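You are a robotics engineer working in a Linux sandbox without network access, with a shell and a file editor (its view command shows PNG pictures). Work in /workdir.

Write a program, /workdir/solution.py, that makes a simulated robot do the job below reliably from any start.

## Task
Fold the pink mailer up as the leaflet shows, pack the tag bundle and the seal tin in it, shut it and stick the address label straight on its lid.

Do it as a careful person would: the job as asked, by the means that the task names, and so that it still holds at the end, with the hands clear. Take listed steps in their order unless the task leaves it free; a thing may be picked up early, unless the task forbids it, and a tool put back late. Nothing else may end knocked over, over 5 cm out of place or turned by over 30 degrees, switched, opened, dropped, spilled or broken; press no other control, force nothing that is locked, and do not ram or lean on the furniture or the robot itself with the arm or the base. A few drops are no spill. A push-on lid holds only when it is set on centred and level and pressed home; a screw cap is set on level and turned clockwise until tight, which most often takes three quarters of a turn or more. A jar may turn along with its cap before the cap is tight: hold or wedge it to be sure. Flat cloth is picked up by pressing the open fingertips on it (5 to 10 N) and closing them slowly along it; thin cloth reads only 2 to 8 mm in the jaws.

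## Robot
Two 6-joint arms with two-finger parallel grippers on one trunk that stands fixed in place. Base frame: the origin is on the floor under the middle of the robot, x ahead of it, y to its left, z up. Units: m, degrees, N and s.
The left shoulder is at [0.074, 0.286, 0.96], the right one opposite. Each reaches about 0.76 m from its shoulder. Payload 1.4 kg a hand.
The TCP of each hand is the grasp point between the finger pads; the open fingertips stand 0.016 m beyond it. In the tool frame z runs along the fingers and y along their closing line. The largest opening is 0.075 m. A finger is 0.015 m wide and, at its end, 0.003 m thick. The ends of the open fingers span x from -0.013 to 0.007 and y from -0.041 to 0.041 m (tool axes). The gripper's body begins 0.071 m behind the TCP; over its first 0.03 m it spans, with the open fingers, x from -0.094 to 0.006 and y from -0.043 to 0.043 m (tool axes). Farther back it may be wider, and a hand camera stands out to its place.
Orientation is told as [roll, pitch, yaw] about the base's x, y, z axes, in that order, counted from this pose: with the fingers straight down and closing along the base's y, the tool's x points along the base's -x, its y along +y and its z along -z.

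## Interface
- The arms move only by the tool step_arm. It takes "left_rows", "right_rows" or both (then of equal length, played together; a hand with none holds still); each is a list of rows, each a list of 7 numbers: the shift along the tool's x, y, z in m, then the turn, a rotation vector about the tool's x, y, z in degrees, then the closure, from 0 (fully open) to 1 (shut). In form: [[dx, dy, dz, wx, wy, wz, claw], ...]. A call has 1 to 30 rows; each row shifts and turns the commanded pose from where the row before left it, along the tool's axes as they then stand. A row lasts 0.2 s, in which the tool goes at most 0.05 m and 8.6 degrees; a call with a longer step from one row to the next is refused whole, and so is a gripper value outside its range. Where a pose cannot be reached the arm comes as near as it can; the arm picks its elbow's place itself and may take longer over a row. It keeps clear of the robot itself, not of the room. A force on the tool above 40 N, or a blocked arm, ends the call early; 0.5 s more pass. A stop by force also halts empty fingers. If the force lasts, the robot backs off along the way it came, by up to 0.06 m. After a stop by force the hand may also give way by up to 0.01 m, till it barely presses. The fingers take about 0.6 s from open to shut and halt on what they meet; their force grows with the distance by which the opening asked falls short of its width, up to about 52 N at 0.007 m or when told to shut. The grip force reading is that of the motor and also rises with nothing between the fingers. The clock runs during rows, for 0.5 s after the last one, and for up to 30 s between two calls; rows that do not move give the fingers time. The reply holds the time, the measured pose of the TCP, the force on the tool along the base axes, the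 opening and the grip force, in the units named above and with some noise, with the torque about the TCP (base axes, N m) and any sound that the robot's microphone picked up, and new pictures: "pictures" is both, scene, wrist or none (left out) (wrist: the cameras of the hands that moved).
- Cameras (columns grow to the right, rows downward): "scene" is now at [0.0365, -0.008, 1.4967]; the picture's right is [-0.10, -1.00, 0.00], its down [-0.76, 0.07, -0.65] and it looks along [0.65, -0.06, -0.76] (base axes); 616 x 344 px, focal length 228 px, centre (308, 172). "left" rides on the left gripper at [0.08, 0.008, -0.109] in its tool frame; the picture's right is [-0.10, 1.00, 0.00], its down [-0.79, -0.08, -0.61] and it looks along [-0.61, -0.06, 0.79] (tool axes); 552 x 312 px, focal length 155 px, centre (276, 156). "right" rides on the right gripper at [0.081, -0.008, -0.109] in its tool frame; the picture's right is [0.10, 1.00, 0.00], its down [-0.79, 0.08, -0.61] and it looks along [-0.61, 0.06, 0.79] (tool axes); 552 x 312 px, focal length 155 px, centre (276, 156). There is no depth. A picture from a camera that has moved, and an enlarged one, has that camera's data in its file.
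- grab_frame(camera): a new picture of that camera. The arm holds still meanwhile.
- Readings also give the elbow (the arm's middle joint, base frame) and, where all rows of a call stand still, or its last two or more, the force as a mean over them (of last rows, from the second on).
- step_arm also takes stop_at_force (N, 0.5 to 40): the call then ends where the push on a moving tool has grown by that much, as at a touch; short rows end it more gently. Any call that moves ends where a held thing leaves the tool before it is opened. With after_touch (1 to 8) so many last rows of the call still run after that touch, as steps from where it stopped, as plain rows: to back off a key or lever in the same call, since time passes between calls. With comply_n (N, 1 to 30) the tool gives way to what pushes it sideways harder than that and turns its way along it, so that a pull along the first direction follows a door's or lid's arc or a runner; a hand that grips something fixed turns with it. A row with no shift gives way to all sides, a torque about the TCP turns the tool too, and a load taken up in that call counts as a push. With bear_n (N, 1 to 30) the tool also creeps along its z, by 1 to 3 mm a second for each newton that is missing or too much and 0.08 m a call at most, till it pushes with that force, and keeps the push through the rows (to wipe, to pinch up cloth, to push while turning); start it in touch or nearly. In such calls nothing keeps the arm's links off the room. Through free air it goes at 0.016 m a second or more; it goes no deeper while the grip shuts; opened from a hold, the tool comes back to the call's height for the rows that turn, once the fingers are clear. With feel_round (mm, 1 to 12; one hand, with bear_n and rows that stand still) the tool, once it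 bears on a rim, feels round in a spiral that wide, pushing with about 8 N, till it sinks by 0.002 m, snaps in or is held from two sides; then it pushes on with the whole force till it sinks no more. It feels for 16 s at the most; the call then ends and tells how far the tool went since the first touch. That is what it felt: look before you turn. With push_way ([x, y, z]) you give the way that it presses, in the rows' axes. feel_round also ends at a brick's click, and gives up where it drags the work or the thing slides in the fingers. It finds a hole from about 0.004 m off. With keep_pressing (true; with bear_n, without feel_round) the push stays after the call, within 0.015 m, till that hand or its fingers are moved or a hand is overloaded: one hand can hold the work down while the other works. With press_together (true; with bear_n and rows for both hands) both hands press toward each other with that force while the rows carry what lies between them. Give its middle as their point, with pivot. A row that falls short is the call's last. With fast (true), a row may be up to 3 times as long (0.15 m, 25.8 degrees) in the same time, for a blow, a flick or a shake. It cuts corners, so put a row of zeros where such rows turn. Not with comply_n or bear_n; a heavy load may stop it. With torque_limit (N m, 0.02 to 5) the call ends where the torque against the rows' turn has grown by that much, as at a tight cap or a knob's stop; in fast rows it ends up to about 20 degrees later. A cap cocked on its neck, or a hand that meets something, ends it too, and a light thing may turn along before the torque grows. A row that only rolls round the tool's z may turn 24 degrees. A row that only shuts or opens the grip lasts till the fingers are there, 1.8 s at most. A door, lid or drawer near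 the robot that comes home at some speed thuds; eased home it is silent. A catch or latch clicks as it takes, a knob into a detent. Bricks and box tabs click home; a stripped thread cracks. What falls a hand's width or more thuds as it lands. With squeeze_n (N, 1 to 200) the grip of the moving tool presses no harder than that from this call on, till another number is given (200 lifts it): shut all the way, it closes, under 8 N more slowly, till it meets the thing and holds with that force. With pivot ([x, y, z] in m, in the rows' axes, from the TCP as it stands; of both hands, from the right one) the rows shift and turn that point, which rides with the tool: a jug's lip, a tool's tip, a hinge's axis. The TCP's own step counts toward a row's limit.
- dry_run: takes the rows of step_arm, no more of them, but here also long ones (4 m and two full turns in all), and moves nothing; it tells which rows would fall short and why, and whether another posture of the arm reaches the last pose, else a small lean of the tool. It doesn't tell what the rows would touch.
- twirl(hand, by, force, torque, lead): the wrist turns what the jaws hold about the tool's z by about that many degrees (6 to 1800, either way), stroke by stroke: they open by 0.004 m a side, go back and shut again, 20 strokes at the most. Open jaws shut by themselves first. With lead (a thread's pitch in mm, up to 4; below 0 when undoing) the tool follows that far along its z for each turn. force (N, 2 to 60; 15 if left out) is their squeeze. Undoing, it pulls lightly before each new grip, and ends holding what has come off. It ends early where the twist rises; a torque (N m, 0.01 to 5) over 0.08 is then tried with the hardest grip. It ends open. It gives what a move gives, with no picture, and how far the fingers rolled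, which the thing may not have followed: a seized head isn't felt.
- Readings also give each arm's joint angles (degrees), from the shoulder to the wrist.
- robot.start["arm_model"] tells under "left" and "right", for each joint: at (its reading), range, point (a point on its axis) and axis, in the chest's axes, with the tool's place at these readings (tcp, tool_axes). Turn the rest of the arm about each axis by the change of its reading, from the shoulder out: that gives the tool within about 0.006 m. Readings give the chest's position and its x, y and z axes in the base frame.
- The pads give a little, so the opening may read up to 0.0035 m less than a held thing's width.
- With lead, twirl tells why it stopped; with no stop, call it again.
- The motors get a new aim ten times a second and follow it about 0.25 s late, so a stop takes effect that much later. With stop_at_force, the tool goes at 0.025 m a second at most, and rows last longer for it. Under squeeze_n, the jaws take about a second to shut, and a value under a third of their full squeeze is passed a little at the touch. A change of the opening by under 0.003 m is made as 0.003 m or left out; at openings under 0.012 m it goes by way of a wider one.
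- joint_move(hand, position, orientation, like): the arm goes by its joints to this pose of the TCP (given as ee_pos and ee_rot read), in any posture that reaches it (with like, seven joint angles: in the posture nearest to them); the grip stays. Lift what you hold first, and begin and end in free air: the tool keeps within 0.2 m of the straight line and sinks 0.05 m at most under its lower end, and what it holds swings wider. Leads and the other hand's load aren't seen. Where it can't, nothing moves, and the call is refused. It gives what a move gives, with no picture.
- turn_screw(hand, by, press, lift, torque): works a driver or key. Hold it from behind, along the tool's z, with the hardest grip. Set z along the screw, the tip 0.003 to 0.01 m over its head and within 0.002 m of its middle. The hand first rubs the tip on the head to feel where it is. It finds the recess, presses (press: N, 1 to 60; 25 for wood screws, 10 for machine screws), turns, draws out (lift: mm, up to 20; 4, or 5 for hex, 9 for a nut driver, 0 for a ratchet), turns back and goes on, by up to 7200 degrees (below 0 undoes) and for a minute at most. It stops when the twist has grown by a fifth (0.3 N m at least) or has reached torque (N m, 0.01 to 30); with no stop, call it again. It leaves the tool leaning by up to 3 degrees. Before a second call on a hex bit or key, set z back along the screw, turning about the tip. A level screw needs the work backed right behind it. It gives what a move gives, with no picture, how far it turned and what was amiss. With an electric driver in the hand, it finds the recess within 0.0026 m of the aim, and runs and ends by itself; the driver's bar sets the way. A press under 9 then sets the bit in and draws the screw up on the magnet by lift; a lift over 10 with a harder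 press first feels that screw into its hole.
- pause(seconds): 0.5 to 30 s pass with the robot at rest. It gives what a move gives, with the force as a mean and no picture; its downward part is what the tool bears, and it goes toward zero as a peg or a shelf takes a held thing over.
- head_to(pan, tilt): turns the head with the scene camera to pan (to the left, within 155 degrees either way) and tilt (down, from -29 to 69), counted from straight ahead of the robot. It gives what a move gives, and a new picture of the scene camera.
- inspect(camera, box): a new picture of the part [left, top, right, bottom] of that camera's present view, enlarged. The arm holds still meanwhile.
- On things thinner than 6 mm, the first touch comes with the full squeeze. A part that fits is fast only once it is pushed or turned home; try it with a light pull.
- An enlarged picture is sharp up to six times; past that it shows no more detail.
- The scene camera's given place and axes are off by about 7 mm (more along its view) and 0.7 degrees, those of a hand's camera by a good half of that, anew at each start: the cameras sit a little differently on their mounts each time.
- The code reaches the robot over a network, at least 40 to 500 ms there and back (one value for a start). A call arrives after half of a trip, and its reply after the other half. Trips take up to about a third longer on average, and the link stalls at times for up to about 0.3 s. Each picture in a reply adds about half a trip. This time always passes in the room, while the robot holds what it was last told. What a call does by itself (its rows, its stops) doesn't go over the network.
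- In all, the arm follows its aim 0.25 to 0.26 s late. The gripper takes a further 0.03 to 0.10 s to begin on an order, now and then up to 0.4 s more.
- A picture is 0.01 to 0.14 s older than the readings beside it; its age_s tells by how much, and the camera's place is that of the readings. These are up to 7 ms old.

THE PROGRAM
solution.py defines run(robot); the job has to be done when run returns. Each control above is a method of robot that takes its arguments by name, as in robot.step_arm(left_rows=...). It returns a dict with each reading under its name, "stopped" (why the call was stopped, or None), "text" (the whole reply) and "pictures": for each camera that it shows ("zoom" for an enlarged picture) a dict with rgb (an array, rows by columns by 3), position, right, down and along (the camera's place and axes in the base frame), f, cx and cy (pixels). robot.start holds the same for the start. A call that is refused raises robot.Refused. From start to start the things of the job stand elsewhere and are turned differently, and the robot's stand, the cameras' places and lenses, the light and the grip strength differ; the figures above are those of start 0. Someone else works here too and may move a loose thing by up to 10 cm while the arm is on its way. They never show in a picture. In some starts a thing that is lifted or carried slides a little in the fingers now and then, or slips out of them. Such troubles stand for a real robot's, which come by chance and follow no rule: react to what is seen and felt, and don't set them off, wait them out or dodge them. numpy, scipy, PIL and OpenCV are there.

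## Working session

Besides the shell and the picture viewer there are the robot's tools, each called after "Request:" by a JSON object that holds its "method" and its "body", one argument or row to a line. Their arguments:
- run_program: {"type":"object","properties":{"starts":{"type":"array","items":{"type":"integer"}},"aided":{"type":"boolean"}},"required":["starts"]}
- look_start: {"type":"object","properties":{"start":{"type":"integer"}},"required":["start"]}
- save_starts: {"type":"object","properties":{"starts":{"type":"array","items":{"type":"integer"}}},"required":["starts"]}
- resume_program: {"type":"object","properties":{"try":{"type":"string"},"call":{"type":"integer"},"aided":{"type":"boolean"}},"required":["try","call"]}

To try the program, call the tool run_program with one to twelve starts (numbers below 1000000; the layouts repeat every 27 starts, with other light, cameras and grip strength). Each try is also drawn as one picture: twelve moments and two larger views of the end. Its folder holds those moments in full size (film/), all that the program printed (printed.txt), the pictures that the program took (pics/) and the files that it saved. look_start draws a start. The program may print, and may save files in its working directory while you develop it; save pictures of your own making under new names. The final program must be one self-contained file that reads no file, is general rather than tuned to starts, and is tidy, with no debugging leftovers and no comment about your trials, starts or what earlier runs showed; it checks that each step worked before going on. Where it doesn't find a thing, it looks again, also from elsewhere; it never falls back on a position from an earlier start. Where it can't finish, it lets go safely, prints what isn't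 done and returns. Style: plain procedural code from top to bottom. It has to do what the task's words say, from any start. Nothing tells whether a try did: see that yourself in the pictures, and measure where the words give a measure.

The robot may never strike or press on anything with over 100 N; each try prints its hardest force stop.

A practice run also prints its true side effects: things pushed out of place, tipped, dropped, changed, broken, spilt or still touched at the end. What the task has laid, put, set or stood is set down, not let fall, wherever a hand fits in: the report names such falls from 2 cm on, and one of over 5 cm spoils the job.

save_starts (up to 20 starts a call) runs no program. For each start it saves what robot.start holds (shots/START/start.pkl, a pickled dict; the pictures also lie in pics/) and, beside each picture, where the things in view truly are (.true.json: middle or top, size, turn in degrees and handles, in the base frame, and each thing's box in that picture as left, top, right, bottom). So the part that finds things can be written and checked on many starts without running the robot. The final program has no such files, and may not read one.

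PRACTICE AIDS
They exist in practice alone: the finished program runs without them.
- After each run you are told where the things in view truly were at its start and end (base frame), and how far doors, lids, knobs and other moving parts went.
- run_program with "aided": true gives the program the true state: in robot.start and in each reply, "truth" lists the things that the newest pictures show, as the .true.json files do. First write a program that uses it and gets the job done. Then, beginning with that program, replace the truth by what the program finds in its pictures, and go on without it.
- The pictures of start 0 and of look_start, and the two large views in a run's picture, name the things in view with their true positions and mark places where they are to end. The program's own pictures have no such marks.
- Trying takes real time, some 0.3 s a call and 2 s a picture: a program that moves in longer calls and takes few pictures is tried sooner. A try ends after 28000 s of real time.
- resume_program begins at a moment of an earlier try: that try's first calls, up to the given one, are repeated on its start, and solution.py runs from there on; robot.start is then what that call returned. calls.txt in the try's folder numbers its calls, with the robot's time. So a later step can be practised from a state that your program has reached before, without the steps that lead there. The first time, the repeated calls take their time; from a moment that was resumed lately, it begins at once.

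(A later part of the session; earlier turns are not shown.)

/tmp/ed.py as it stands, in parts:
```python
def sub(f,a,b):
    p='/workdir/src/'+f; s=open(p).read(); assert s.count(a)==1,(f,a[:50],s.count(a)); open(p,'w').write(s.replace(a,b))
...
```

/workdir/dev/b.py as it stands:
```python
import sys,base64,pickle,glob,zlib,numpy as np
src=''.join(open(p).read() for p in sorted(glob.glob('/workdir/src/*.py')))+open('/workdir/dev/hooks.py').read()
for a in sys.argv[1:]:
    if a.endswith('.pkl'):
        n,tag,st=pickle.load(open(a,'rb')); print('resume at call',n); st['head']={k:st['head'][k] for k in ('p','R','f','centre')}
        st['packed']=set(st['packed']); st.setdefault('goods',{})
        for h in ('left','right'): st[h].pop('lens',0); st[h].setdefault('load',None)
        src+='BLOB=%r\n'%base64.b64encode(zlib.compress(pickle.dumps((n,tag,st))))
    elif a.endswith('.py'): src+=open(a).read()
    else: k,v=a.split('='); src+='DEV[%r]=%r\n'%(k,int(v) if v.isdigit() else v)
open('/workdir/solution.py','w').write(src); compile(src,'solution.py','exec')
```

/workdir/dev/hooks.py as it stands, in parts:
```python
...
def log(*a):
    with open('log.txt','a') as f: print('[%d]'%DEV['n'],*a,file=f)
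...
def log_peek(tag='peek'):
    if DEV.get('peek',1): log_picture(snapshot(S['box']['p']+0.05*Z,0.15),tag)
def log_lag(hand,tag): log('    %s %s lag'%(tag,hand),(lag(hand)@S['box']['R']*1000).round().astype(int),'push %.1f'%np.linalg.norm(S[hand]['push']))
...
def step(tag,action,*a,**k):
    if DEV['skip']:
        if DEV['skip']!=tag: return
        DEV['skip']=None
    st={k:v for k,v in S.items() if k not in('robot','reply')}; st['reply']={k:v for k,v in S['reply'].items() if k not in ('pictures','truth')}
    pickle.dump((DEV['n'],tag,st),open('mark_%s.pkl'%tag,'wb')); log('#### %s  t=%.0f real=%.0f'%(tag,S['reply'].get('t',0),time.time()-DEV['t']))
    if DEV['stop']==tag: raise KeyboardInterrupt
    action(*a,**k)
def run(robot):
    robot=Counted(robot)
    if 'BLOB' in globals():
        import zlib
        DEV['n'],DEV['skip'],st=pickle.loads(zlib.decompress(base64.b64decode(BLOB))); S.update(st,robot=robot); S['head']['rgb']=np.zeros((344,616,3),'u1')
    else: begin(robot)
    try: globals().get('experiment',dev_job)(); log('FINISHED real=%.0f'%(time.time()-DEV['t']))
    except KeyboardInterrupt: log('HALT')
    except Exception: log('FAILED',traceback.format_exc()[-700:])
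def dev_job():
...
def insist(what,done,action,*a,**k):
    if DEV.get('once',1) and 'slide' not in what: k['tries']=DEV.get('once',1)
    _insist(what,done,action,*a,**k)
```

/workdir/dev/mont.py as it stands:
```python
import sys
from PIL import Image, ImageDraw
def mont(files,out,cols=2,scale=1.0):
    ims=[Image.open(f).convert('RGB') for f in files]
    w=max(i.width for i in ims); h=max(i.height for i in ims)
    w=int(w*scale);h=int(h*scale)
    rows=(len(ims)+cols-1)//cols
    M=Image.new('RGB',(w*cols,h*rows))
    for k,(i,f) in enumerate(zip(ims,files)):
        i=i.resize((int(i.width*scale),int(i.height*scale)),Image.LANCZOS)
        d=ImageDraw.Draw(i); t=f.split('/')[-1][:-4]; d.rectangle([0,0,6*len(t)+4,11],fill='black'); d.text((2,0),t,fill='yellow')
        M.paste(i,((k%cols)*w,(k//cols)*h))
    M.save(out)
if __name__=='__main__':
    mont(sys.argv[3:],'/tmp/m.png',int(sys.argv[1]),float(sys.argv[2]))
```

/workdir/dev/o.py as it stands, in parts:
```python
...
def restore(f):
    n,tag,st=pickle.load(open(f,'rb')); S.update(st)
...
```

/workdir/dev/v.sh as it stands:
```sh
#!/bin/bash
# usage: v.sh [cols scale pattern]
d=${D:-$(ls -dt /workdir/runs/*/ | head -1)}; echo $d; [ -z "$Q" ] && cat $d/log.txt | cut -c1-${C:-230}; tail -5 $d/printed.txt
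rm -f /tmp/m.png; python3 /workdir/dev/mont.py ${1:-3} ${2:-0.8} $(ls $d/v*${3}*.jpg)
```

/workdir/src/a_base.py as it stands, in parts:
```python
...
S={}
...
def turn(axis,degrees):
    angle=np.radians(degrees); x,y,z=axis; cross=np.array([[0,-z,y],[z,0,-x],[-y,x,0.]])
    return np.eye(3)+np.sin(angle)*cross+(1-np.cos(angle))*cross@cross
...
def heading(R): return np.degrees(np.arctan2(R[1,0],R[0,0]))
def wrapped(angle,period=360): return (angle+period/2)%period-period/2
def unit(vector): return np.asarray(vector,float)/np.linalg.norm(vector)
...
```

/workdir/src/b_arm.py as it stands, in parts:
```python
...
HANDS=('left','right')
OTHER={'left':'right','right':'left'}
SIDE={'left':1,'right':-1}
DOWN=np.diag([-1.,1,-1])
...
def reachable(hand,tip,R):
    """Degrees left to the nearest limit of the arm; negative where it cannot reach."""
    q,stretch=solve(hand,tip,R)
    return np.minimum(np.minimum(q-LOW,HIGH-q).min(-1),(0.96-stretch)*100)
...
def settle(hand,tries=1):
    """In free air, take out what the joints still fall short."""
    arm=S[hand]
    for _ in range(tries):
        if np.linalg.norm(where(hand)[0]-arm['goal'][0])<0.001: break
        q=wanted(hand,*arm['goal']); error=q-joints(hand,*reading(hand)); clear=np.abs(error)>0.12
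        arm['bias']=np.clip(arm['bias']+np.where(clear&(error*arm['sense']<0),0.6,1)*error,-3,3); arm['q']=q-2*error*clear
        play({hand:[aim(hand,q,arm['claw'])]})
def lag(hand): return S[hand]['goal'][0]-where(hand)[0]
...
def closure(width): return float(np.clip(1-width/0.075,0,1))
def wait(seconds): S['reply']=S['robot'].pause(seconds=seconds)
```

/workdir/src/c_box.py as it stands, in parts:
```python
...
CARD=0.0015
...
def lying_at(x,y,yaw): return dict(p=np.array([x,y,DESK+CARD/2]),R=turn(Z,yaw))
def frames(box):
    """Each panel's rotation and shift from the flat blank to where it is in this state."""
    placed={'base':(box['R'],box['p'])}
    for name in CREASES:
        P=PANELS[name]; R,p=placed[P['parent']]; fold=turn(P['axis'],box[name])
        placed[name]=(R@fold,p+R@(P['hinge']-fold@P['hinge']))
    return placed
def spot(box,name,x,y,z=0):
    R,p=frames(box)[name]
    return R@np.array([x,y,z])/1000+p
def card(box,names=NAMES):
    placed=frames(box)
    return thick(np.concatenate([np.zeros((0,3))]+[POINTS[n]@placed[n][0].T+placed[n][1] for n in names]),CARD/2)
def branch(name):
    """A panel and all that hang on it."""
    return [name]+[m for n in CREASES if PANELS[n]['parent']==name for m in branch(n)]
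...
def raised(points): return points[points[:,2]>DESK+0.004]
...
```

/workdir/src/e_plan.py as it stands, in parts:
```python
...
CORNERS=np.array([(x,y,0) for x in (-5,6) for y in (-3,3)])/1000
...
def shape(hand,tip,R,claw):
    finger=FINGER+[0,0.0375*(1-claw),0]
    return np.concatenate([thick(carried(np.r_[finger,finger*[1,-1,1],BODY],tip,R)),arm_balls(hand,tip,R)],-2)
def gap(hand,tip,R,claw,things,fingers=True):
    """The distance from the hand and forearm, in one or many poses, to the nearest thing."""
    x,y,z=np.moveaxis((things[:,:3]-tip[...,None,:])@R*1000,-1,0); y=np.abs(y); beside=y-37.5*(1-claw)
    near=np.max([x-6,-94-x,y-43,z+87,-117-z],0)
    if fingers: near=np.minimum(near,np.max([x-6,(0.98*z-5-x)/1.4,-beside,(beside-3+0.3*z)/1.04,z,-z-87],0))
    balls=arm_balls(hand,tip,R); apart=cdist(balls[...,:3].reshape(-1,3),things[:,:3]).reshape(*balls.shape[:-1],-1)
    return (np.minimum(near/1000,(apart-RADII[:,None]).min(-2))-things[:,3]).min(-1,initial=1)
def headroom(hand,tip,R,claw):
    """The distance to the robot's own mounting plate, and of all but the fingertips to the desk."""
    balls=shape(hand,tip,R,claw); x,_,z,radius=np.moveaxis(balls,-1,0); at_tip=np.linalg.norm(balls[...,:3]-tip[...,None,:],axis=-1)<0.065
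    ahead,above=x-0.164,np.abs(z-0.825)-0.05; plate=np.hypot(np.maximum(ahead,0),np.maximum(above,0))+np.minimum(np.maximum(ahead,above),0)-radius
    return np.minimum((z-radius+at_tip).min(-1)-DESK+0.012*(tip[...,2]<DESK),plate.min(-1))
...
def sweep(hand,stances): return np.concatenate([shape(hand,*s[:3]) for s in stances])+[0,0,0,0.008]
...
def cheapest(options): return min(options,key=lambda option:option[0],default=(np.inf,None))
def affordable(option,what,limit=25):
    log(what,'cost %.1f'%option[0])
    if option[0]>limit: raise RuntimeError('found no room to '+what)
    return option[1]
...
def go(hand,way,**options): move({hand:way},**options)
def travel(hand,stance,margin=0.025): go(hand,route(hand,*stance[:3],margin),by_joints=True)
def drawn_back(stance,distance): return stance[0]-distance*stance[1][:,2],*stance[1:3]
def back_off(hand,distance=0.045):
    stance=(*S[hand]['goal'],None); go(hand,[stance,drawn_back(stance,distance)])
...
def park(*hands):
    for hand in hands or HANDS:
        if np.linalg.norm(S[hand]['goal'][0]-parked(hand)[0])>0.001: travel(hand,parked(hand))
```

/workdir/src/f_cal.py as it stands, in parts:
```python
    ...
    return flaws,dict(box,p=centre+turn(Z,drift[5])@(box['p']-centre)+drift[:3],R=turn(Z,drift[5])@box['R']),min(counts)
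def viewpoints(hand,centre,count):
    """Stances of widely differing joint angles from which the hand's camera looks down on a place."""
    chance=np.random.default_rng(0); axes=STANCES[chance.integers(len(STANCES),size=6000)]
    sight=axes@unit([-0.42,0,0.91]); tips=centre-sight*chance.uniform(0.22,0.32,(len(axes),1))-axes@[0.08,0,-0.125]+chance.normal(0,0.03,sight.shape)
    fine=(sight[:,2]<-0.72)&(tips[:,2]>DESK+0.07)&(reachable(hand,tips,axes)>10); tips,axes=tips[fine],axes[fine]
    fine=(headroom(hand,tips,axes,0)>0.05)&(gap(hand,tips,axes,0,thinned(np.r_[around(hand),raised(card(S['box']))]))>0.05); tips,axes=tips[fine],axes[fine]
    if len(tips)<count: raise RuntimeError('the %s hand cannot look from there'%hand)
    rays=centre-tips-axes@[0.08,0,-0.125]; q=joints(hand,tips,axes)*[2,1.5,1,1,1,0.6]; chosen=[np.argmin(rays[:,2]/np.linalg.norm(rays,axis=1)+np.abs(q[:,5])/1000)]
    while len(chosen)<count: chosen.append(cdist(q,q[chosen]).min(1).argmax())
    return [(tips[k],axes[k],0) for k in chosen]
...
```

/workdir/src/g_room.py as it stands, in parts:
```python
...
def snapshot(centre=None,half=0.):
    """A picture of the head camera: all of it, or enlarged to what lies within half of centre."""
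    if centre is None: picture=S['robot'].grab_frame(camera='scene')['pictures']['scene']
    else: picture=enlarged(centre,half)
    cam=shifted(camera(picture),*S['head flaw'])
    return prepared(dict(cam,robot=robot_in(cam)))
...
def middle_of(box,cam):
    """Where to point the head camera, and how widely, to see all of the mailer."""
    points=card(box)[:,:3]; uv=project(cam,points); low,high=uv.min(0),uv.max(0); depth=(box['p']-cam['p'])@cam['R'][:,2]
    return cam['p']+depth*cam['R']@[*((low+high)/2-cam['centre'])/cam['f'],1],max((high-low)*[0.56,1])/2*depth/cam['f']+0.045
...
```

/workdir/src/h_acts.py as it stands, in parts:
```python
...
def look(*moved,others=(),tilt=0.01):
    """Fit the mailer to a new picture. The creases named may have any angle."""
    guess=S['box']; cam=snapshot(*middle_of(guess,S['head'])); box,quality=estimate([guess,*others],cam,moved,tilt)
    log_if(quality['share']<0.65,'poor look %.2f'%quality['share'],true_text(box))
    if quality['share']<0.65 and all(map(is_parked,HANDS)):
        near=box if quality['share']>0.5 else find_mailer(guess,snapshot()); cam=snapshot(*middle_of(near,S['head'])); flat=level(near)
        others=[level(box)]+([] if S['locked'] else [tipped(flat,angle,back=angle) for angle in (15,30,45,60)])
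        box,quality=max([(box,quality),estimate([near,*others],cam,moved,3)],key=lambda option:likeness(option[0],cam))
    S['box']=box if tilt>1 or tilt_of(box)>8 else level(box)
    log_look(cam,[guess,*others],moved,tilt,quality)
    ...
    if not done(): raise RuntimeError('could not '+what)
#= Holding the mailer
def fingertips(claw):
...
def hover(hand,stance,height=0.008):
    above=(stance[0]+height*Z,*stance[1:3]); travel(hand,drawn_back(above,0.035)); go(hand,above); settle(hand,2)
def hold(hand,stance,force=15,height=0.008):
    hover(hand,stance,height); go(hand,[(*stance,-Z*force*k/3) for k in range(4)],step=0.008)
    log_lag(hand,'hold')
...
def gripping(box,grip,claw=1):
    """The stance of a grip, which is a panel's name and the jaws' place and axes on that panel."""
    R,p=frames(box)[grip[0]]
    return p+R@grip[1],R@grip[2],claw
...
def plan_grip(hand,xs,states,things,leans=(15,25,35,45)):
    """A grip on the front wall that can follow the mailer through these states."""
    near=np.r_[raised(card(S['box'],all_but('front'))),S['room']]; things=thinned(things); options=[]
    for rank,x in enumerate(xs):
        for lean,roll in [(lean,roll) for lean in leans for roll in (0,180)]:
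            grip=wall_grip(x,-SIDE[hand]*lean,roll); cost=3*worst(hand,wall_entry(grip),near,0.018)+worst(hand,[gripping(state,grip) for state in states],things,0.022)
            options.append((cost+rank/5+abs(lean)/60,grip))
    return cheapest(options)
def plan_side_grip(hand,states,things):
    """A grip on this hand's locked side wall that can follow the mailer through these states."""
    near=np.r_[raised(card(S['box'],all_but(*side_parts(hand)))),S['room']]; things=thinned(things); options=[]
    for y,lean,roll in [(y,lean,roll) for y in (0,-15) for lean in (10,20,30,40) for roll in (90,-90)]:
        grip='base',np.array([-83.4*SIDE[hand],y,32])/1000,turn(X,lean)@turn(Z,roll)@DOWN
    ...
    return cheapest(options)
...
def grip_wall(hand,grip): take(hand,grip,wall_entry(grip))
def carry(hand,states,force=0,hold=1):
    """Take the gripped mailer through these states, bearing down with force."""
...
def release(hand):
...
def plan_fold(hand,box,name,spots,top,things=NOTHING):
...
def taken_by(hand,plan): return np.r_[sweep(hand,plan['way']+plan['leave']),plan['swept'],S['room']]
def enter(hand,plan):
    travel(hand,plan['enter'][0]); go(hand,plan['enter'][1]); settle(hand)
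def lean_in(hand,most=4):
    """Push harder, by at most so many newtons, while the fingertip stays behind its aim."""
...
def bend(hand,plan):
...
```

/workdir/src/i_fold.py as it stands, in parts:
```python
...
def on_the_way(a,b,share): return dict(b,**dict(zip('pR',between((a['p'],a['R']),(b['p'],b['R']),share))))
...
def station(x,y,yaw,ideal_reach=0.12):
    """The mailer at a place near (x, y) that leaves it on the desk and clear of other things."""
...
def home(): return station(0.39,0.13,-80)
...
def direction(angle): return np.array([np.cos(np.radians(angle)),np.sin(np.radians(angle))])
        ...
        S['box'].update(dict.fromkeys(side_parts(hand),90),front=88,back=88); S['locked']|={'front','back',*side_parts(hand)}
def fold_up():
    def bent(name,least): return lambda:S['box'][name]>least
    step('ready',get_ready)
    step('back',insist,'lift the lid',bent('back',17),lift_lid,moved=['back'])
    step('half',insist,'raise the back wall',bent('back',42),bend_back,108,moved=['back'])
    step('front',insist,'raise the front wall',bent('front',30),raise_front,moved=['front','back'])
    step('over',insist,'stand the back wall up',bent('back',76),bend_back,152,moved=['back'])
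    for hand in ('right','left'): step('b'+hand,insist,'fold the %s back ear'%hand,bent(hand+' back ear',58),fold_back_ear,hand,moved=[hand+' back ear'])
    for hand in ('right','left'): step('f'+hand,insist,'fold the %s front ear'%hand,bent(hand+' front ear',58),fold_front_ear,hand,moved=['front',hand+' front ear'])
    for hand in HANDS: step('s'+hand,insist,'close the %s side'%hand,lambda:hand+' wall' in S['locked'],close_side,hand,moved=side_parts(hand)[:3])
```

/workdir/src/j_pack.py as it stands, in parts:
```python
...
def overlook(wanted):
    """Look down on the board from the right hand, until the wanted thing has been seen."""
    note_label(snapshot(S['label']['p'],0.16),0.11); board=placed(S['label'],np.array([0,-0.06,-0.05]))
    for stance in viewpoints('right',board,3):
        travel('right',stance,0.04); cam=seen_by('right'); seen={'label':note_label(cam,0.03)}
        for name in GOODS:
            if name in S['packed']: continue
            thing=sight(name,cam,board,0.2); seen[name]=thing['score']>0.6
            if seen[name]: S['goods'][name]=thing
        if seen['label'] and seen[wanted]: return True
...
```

View /tmp/m.png

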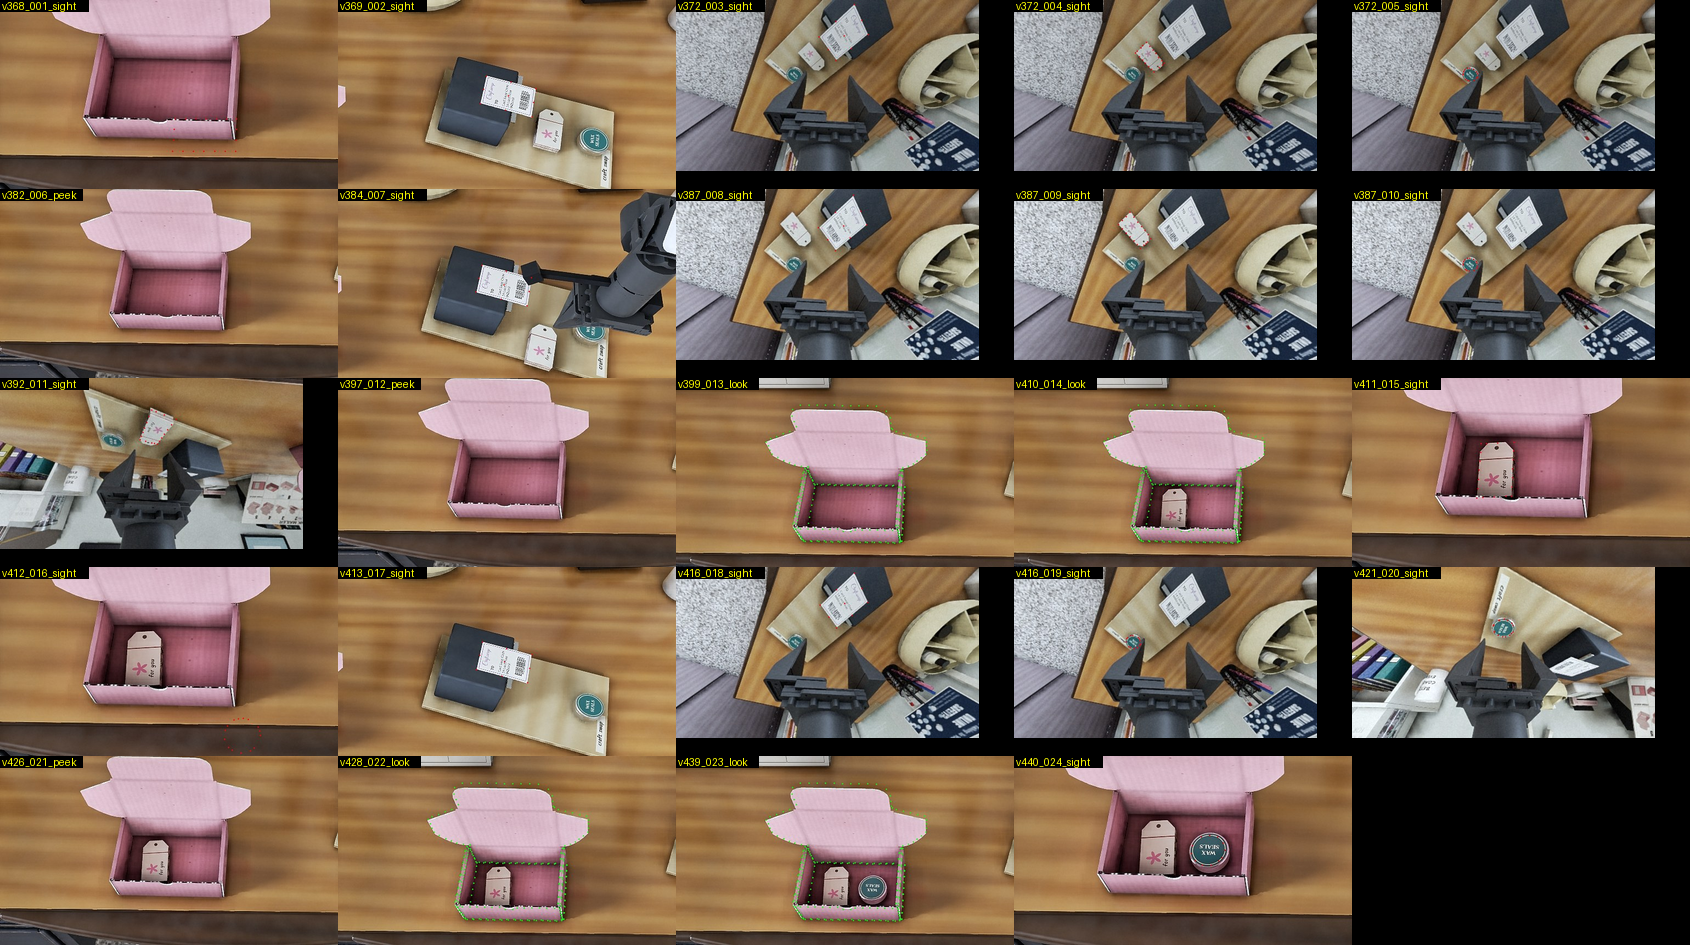

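```bash
cd /workdir; cat > src/k_shut.py <<'E'
#= Shutting the lid
def fold_wing(hand):
    box=S['box']; s=-SIDE[hand]; name=hand+' wing'; other=OTHER[hand]; spots=[(name,s*116,165),(name,s*112,155)]; top=152+8*(box[name]>60)
    things=np.r_[taken_by(hand,plan_fold(hand,box,name,spots,top)[1]),raised(card(box,branch('lid')))]
    grip=affordable(cheapest([plan_grip(other,[-s*20,-s*35],[box],things,(0,15,25,35)),plan_side_grip(other,[box],things)]),'hold the mailer')
    plan=affordable(plan_fold(hand,box,name,spots,top,sweep(other,[gripping(box,grip)])),'fold the '+name)
    grip_wall(other,grip); carry(other,[box],14); enter(hand,plan); bend(hand,plan); S['box'][name]=92; park(hand); release(other)
def lies_near(goal): return np.linalg.norm(S['box']['p']-goal['p'])<0.02 and abs(wrapped(heading(S['box']['R'])-heading(goal['R'])))<8
def shift_to(goal):
    """Take the open mailer by its front wall as far toward the goal as one grip allows."""
    box=S['box']; goal=dict(box,p=goal['p'],R=goal['R']); options=[]
    for share in (1,0.6,0.35):
        states=[on_the_way(box,goal,part) for part in np.linspace(0,share,5)]
        for hand in HANDS:
            cost,grip=plan_grip(hand,[-25,25],states,S['room'],(-15,0,15)); options.append((cost+(1-share)*8,(hand,grip,states)))
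    hand,grip,states=affordable(cheapest(options),'move the mailer'); grip_wall(hand,grip)
    carry(hand,[dict(state,p=state['p']+0.004*Z) for state in states]+states[-1:]); release(hand)
def across(box,lean):
    """Tool axes that close across the lid's creases, leaning toward the front by this angle."""
    return box['R']@turn(X,lean)@turn(Z,180)@DOWN
def on_edge(box,lid,tuck,depth,lean,side):
    """The flank of a finger against the tuck flap's free edge, depth mm from the fingertip."""
    R=across(box,lean)
    return spot(dict(box,lid=lid,tuck=tuck),'tuck',0,277.3)+R@[2,side*(3+0.3*depth),depth]/1000,R,1
def on_tuck(box,lid,tuck,lean,force):
    """The fingertips pushing on the tuck flap's outer face."""
    state=dict(box,lid=lid,tuck=tuck); R=across(box,lean); normal=frames(state)['tuck'][0][:,2]
    return spot(state,'tuck',0,258)-normal*((normal@R@CORNERS.T).max()+CARD/2),R,1,force*normal
def lowering(box):
    """The left hand's way that takes the lid down from where it stands."""
    way=[on_edge(box,lid,box['tuck'],depth,45,-1) for lid,depth in ((0,15),(10,25),(20,32),(40,40),(55,35)) if lid>box['lid']-10]
    return way+[on_tuck(box,65,box['tuck'],35,0),on_tuck(box,78,0,30,1),on_tuck(box,92,0,30,1)]
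def crease_lid():
    """Push the lid down, hold it there, and bend the tuck flap over the front wall."""
    box=S['box']; way=lowering(box); hover('left',way[0],0.02); go('left',way,step=0.008,hold=2); log_lag('left','lid'); log_peek()
    if lag('left')[2]<-0.02: go('left',[stance[:3] for stance in way[::-1]]); raise RuntimeError('the lid met something')
    box.update(lid=92,tuck=0); hold('right',(spot(box,'base',0,15,60),across(box,-25),1),12)
    go('left',[on_tuck(box,92,tuck,30,4) for tuck in (5,25,45,65,88)],step=0.008,hold=2); lean_in('left'); wait(5); log_peek()
    go('left',[on_tuck(box,92,tuck,30,0) for tuck in (65,45,25)]); back_off('left',0.09); back_off('right',0.08); box.update(lid=55,tuck=31)
def stop_behind():
    """Set the right hand down behind the back wall, so that the mailer cannot slide or tip."""
    box=S['box']; R=across(box,-17); near,far=(spot(box,'base',0,y,1) for y in (60,70))
    hover('right',(far,R,1)); go('right',[(far,R,1),(near,R,1)]+[(near,R,1,-force*Z) for force in (3,6,10)],step=0.005)
def curling(box):
    stations=((60,50,-20),(58,75,-10),(52,105,10),(45,135,28)); first=on_edge(box,box['lid'],box['tuck'],15,np.interp(box['tuck'],[31,75],[-25,-10]),1)
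    return [first]+[(*on_edge(box,lid,tuck,15,lean,1),box['R']@[0,3,-0.6]) for lid,tuck,lean in stations if tuck>box['tuck']+10]
def curl_tuck():
    """Push the tuck flap's edge toward the lid's hinge, until its crease is well set."""
    box=S['box']; way=curling(box); tip,R,_=way[0]; ahead=box['R'][:,1]
    travel('left',(tip-0.018*ahead+0.01*Z,R,1)); go('left',(tip-0.006*ahead,R,1)); settle('left'); stop_behind()
    go('left',way[1:],step=0.008,hold=2); log_lag('left','curl'); log_peek(); wait(5)
    go('left',[on_edge(box,55,tuck,15,15,1) for tuck in (100,65,50)]); back_off('left'); back_off('right',0.08); box.update(lid=55,tuck=70)
def tuck_point(lid,tuck,along): return 56*direction(0)+[0,58.5]+109.6*direction(lid+90)+along*direction(lid+tuck+90)+direction(lid+tuck)
def astride(box,lid,lower,push):
    """Open jaws with one fingertip on the lid and the other at this (y, z) in mm."""
    upper=[56,58.5]+78*direction(lid+90)+direction(lid); span=upper-lower
    return spot(box,'base',0,*(upper+lower)/2),across(box,np.degrees(np.arctan2(span[1],span[0]))),closure(np.linalg.norm(span)/1000),box['R']@[0,*push]
def tucking(box):
    """One finger keeps the tuck flap bent while the other takes the lid down and presses it home."""
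    way=[astride(box,box['lid']-7,tuck_point(box['lid'],box['tuck']-5,30),(0,0))]
    way+=[astride(box,lid,tuck_point(lid,tuck,along),push) for lid,tuck,along,push in ((56,115,32,(2,-0.5)),(64,113,32,(2,-1)),(72,107,28,(1.5,-1)))]
    return way+[astride(box,lid,np.array([-70,z]),(0,-force)) for lid,z,force in ((74,63,1),(82,48,2),(90,38,4),(90,38,10))]
def tuck_in():
    box=S['box']; way=tucking(box); travel('left',drawn_back(way[0],0.04)); go('left',way[0]); settle('left'); stop_behind()
    for stance in way[1:]: go('left',stance,step=0.006,hold=1); log_peek()
    back_off('left',0.07); back_off('right',0.08); S['maybe']=[dict(box)]; box.update(lid=90,tuck=89)
def shut_up():
    for hand in HANDS: step('w'+hand,insist,'fold the %s wing'%hand,bent(hand+' wing',84),fold_wing,hand,moved=[hand+' wing'])
    goal=station(0.41,0.13,-179)
    step('turn',insist,'turn the mailer',lambda:lies_near(goal),shift_to,goal)
    step('lid',insist,'crease the lid',bent('tuck',18),crease_lid,moved=['lid','tuck'])
    step('curl',insist,'bend the tuck flap',bent('tuck',58),curl_tuck,moved=['lid','tuck'])
    step('shut',insist,'tuck the lid in',bent('lid',83),tuck_in,moved=['lid','tuck'])
E
cat > /tmp/e.py <<'E'
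exec(open('/workdir/dev/ed.py').read())
sub('i_fold.py',"def fold_up():\n    def bent(name,least): return lambda:S['box'][name]>least\n","def fold_up():\n")
sub('h_acts.py',"#= Holding the mailer","def bent(name,least): return lambda:S['box'][name]>least\n#= Holding the mailer")
sub('h_acts.py',"    guess=S['box']; cam=snapshot(*middle_of(guess,S['head']));","    guess=S['box']; others=[*others,*S.pop('maybe',())]; cam=snapshot(*middle_of(guess,S['head']));")
sub('f_cal.py',"def viewpoints(hand,centre,count):","def viewpoints(hand,centre,count,slant=25):")
sub('f_cal.py',"sight=axes@unit([-0.42,0,0.91]);","sight=axes@turn(Y,-slant)[:,2];")
sub('j_pack.py',"viewpoints('right',board,3)","viewpoints('right',board,3,14)")
s=open('/workdir/dev/hooks.py').read()
s=s.replace("'slide' not in what:","'slide' not in what and 'turn' not in what:")
s=s.replace("log('FAILED',traceback.format_exc()[-700:])","log('FAILED',traceback.format_exc()[-(90 if 'could not' in traceback.format_exc()[-90:] else 700):])")
open('/workdir/dev/hooks.py','w').write(s)
E
python3 /tmp/e.py; cat > /tmp/a.py <<'E'
exec(open('/workdir/dev/o.py').read())
restore('runs/077_start0/mark_sea.pkl')
for x,yaw in ((0.385,180),(0.41,180),(0.45,180),(0.41,160),(0.41,200)):
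    box=dict(S['box'],**lying_at(x,0.13,yaw)); print(x,yaw)
    half=dict(box,lid=55,tuck=31)
    L=lowering(box)+[on_tuck(box,92,t,30,4) for t in (45,88)]+curling(half)+tucking(dict(half,tuck=70))
    Rr=[(spot(box,'base',0,15,60),across(box,-25),1),(spot(box,'base',0,60,1),across(box,-17),1)]
    print('  L',[int(reachable('left',*p[:2])) for p in L],'R',[int(reachable('right',*p[:2])) for p in Rr],min(int(1000*headroom('left',*p[:3])) for p in L))
    print('  gap',[int(1000*gap('left',*p[:3],shape('right',*Rr[k>9]))) for k,p in enumerate(L)])
E
python3 /tmp/a.py; python3 dev/b.py runs/077_start0/mark_sea.pkl
```

```text
0.385 180
  L [37, 36, 35, 35, 35, 32, 37, 44, 49, 53, 17, 26, 33, 41, 48, 29, 40, 45, 46, 43, 47, 48, 48] R [32, 41] 65
  gap [-9, -2, 4, 20, 49, 73, 80, 85, 79, 59, 46, 46, 56, 71, 57, 25, 48, 54, 60, 61, 65, 67, 67]
0.41 180
  L [33, 32, 32, 32, 32, 30, 34, 40, 46, 50, 14, 23, 30, 38, 45, 26, 37, 41, 43, 39, 43, 45, 45] R [19, 27] 65
  gap [-9, -2, 5, 20, 49, 73, 80, 85, 79, 59, 48, 47, 57, 71, 57, 26, 48, 54, 60, 61, 65, 67, 67]
0.45 180
  L [26, 26, 26, 26, 26, 24, 28, 34, 39, 43, 8, 17, 24, 32, 38, 20, 31, 35, 37, 33, 37, 39, 39] R [-4, 4] 65
  gap [-9, -2, 7, 20, 49, 73, 80, 85, 79, 59, 51, 49, 59, 71, 57, 28, 48, 54, 60, 61, 65, 67, 67]
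0.41 160
  L [9, 8, 6, 5, 4, 7, 14, 19, 25, 29, 22, 28, 30, 30, 28, 22, 23, 22, 24, 26, 27, 29, 29] R [46, 54] 65
  gap [-22, -15, -8, 20, 49, 73, 80, 85, 79, 59, 40, 37, 46, 65, 55, 15, 45, 54, 60, 56, 65, 67, 67]
0.41 200
  L [52, 51, 49, 47, 45, 50, 53, 52, 51, 52, 8, 19, 29, 46, 59, 30, 51, 58, 57, 51, 58, 57, 57] R [-14, -8] 65
  gap [-9, -2, 12, 20, 49, 73, 80, 85, 79, 59, 35, 49, 61, 71, 57, 40, 48, 54, 60, 61, 65, 67, 67]
resume at call 411
```

```bash
cd /workdir; sed -i 's/station(0.41,0.13,-179)/station(0.39,0.13,176)/' src/k_shut.py; python3 dev/b.py runs/077_start0/mark_sea.pkl
```

```text
resume at call 411
```

Request:
{"method": "resume_program", "body": {
  "try": "077_start0",
  "call": 411,
  "aided": true
}}

```text
start 0: the program ran to its end; ended at 991 s after 48 calls; force stops 0; side effects: none; picture: runs/078_start0/film.png
truly, at the start (base frame, m): pink mailer middle [0.428, 0.124, 0.751], turned -103.0 degrees; tag bundle middle [0.436, -0.348, 0.768], turned -18.0 degrees; pink mailer inside top [0.432, 0.123, 0.752], turned -103.0 degrees; seal tin middle [0.412, -0.421, 0.767], turned -18.0 degrees; address label middle [0.464, -0.262, 0.834], turned -18.0 degrees; pink mailer right front ear middle [0.322, 0.038, 0.751], turned to -0.0 degrees (shut 90.0, open 0.0); pink mailer front wall middle [0.345, 0.143, 0.751], turned to 0.0 degrees (shut 90.0, open 0.0); pink mailer right outer wall middle [0.401, 0.012, 0.751], turned to -0.0 degrees (shut 90.0, open 0.0); pink mailer right wall top middle [0.394, -0.019, 0.751], turned to 0.0 degrees (shut 90.0, open 0.0); pink mailer right inner wall middle [0.387, -0.049, 0.751], turned to 0.0 degrees (shut 90.0, open 0.0); pink mailer right back ear middle [0.484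, -0.001, 0.751], turned to 0.0 degrees (shut 90.0, open 0.0); pink mailer left front ear middle [0.371, 0.248, 0.751], turned to -0.0 degrees (shut 90.0, open 0.0); pink mailer back wall middle [0.511, 0.104, 0.751], turned to -0.0 degrees (shut 90.0, open 0.0); pink mailer left outer wall middle [0.454, 0.236, 0.751], turned to -0.0 degrees (shut 90.0, open 0.0); pink mailer left wall top middle [0.461, 0.266, 0.751], turned to 0.0 degrees (shut 90.0, open 0.0); label feeder middle [0.476, -0.223, 0.796], turned -18.0 degrees
truly, at the end (base frame, m): pink mailer middle [0.38, 0.144, 0.751], turned -91.0 degrees; tag bundle middle [0.379, 0.175, 0.761], turned 5.0 degrees; pink mailer inside top [0.384, 0.143, 0.752], turned -91.0 degrees; seal tin middle [0.379, 0.105, 0.76], turned 88.0 degrees; address label middle [0.464, -0.262, 0.834], turned -18.0 degrees; pink mailer left lid wing middle [0.426, 0.241, 0.865], turned to 12.6 degrees (shut 90.0, open 0.0); pink mailer left wall top middle [0.381, 0.227, 0.809], turned to 90.7 degrees (shut 90.0, open 0.0); pink mailer left outer wall middle [0.382, 0.23, 0.78], turned to 89.6 degrees (shut 90.0, open 0.0); pink mailer left inner wall middle [0.381, 0.225, 0.78], turned to 89.7 degrees (shut 90.0, open 0.0); swap goods board middle [0.45, -0.305, 0.754], turned -18.0 degrees; pink mailer tuck flap middle [0.42, 0.143, 0.944], turned to -0.7 degrees (shut 90.0, open 0.0); pink mailer lid middle [0.429, 0.143, 0.864], turned to 6.8 degrees (shut 90.0, open 0.0); label feeder middle [0.476, -0.223, 0.796], turned -18.0 degrees; pink mailer front wall middle [0.323, 0.145, 0.78], turned to 89.3 degrees (shut 90.0, open 0.0); pink mailer back wall middle [0.436, 0.142, 0.78], turned to 90.2 degrees (shut 90.0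, open 0.0)
truly, parts that move: pink mailer right front ear turns from 90 (shut) to 0 (open) degrees: -0 at the start, -0 to 89.5 on the way, 89.5 at the end; pink mailer front wall turns from 90 (shut) to 0 (open) degrees: 0 at the start, 0 to 90.9 on the way, 89.3 at the end; pink mailer right outer wall turns from 90 (shut) to 0 (open) degrees: -0 at the start, -0 to 89.6 on the way, 89.6 at the end; pink mailer right wall top turns from 90 (shut) to 0 (open) degrees: 0 at the start, 0 to 88.5 on the way, 88.5 at the end; pink mailer right inner wall turns from 90 (shut) to 0 (open) degrees: 0 at the start, 0 to 91.9 on the way, 91.8 at the end; pink mailer right back ear turns from 90 (shut) to 0 (open) degrees: 0 at the start, 0 to 89.5 on the way, 89.5 at the end; pink mailer left front ear turns from 90 (shut) to 0 (open) degrees: -0 at the start, -0 to -0 on the way, -0 at the end; pink mailer back wall turns from 90 (shut) to 0 (open) degrees: -0 at the start, -0 to 91.3 on the way, 90.2 at the end
```

```bash
cd /workdir; C=170 dev/v.sh 5 0.55 '[kp]' | grep -v '^  \+[~^F]\| == \|sight\|held thing'
```

```text
/workdir/runs/078_start0/
[411] #### sea  t=891 real=82
[416] direct 6.6 slide inf
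[416] pack the seal tin cost 6.6
[424]     pick right lag [-2  0  0] push 0.0
[425] load seal tin 0.0488
[426]     peek T(380 144 751 -91 t0)  LW 90 LR 91 LL 90 LG 9
[427] load seal tin 0.0488
[428]   look (383 148 -90 t0) 0.80 T(380 144 751 -91 t0)  LG 9
[433] load seal tin 0.0488
[434]     place right lag [3 1 2] push 2.0
[439]   look (384 148 -90 t0) 0.79 T(381 144 751 -91 t0)  LG 9
[440] #### wleft  t=940 real=145
[440] hold the mailer cost 0.4
[440] fold the left wing cost 0.2
[445] grip right front [ 0.02  -0.088  0.   ] opening 0.0015
[451]     bend left lag [  2 -11  -7] push 2.8
[452]     peek T(382 143 754 -92 t3)  front 91 lid 22 RFE 90 RBE 90 RW 90 RR 88 RL 92 LR 91 LL 90 LG 27
[459]   look (383 148 -90 t0) 0.75 T(380 144 751 -91 t0)  lid 7/11 LG 13
[459] FAILED          ^^^^^^^^^^^^^^^^^^^^^^^^^^^^^^^^^^^^^
RuntimeError: could not fold the left wing
```

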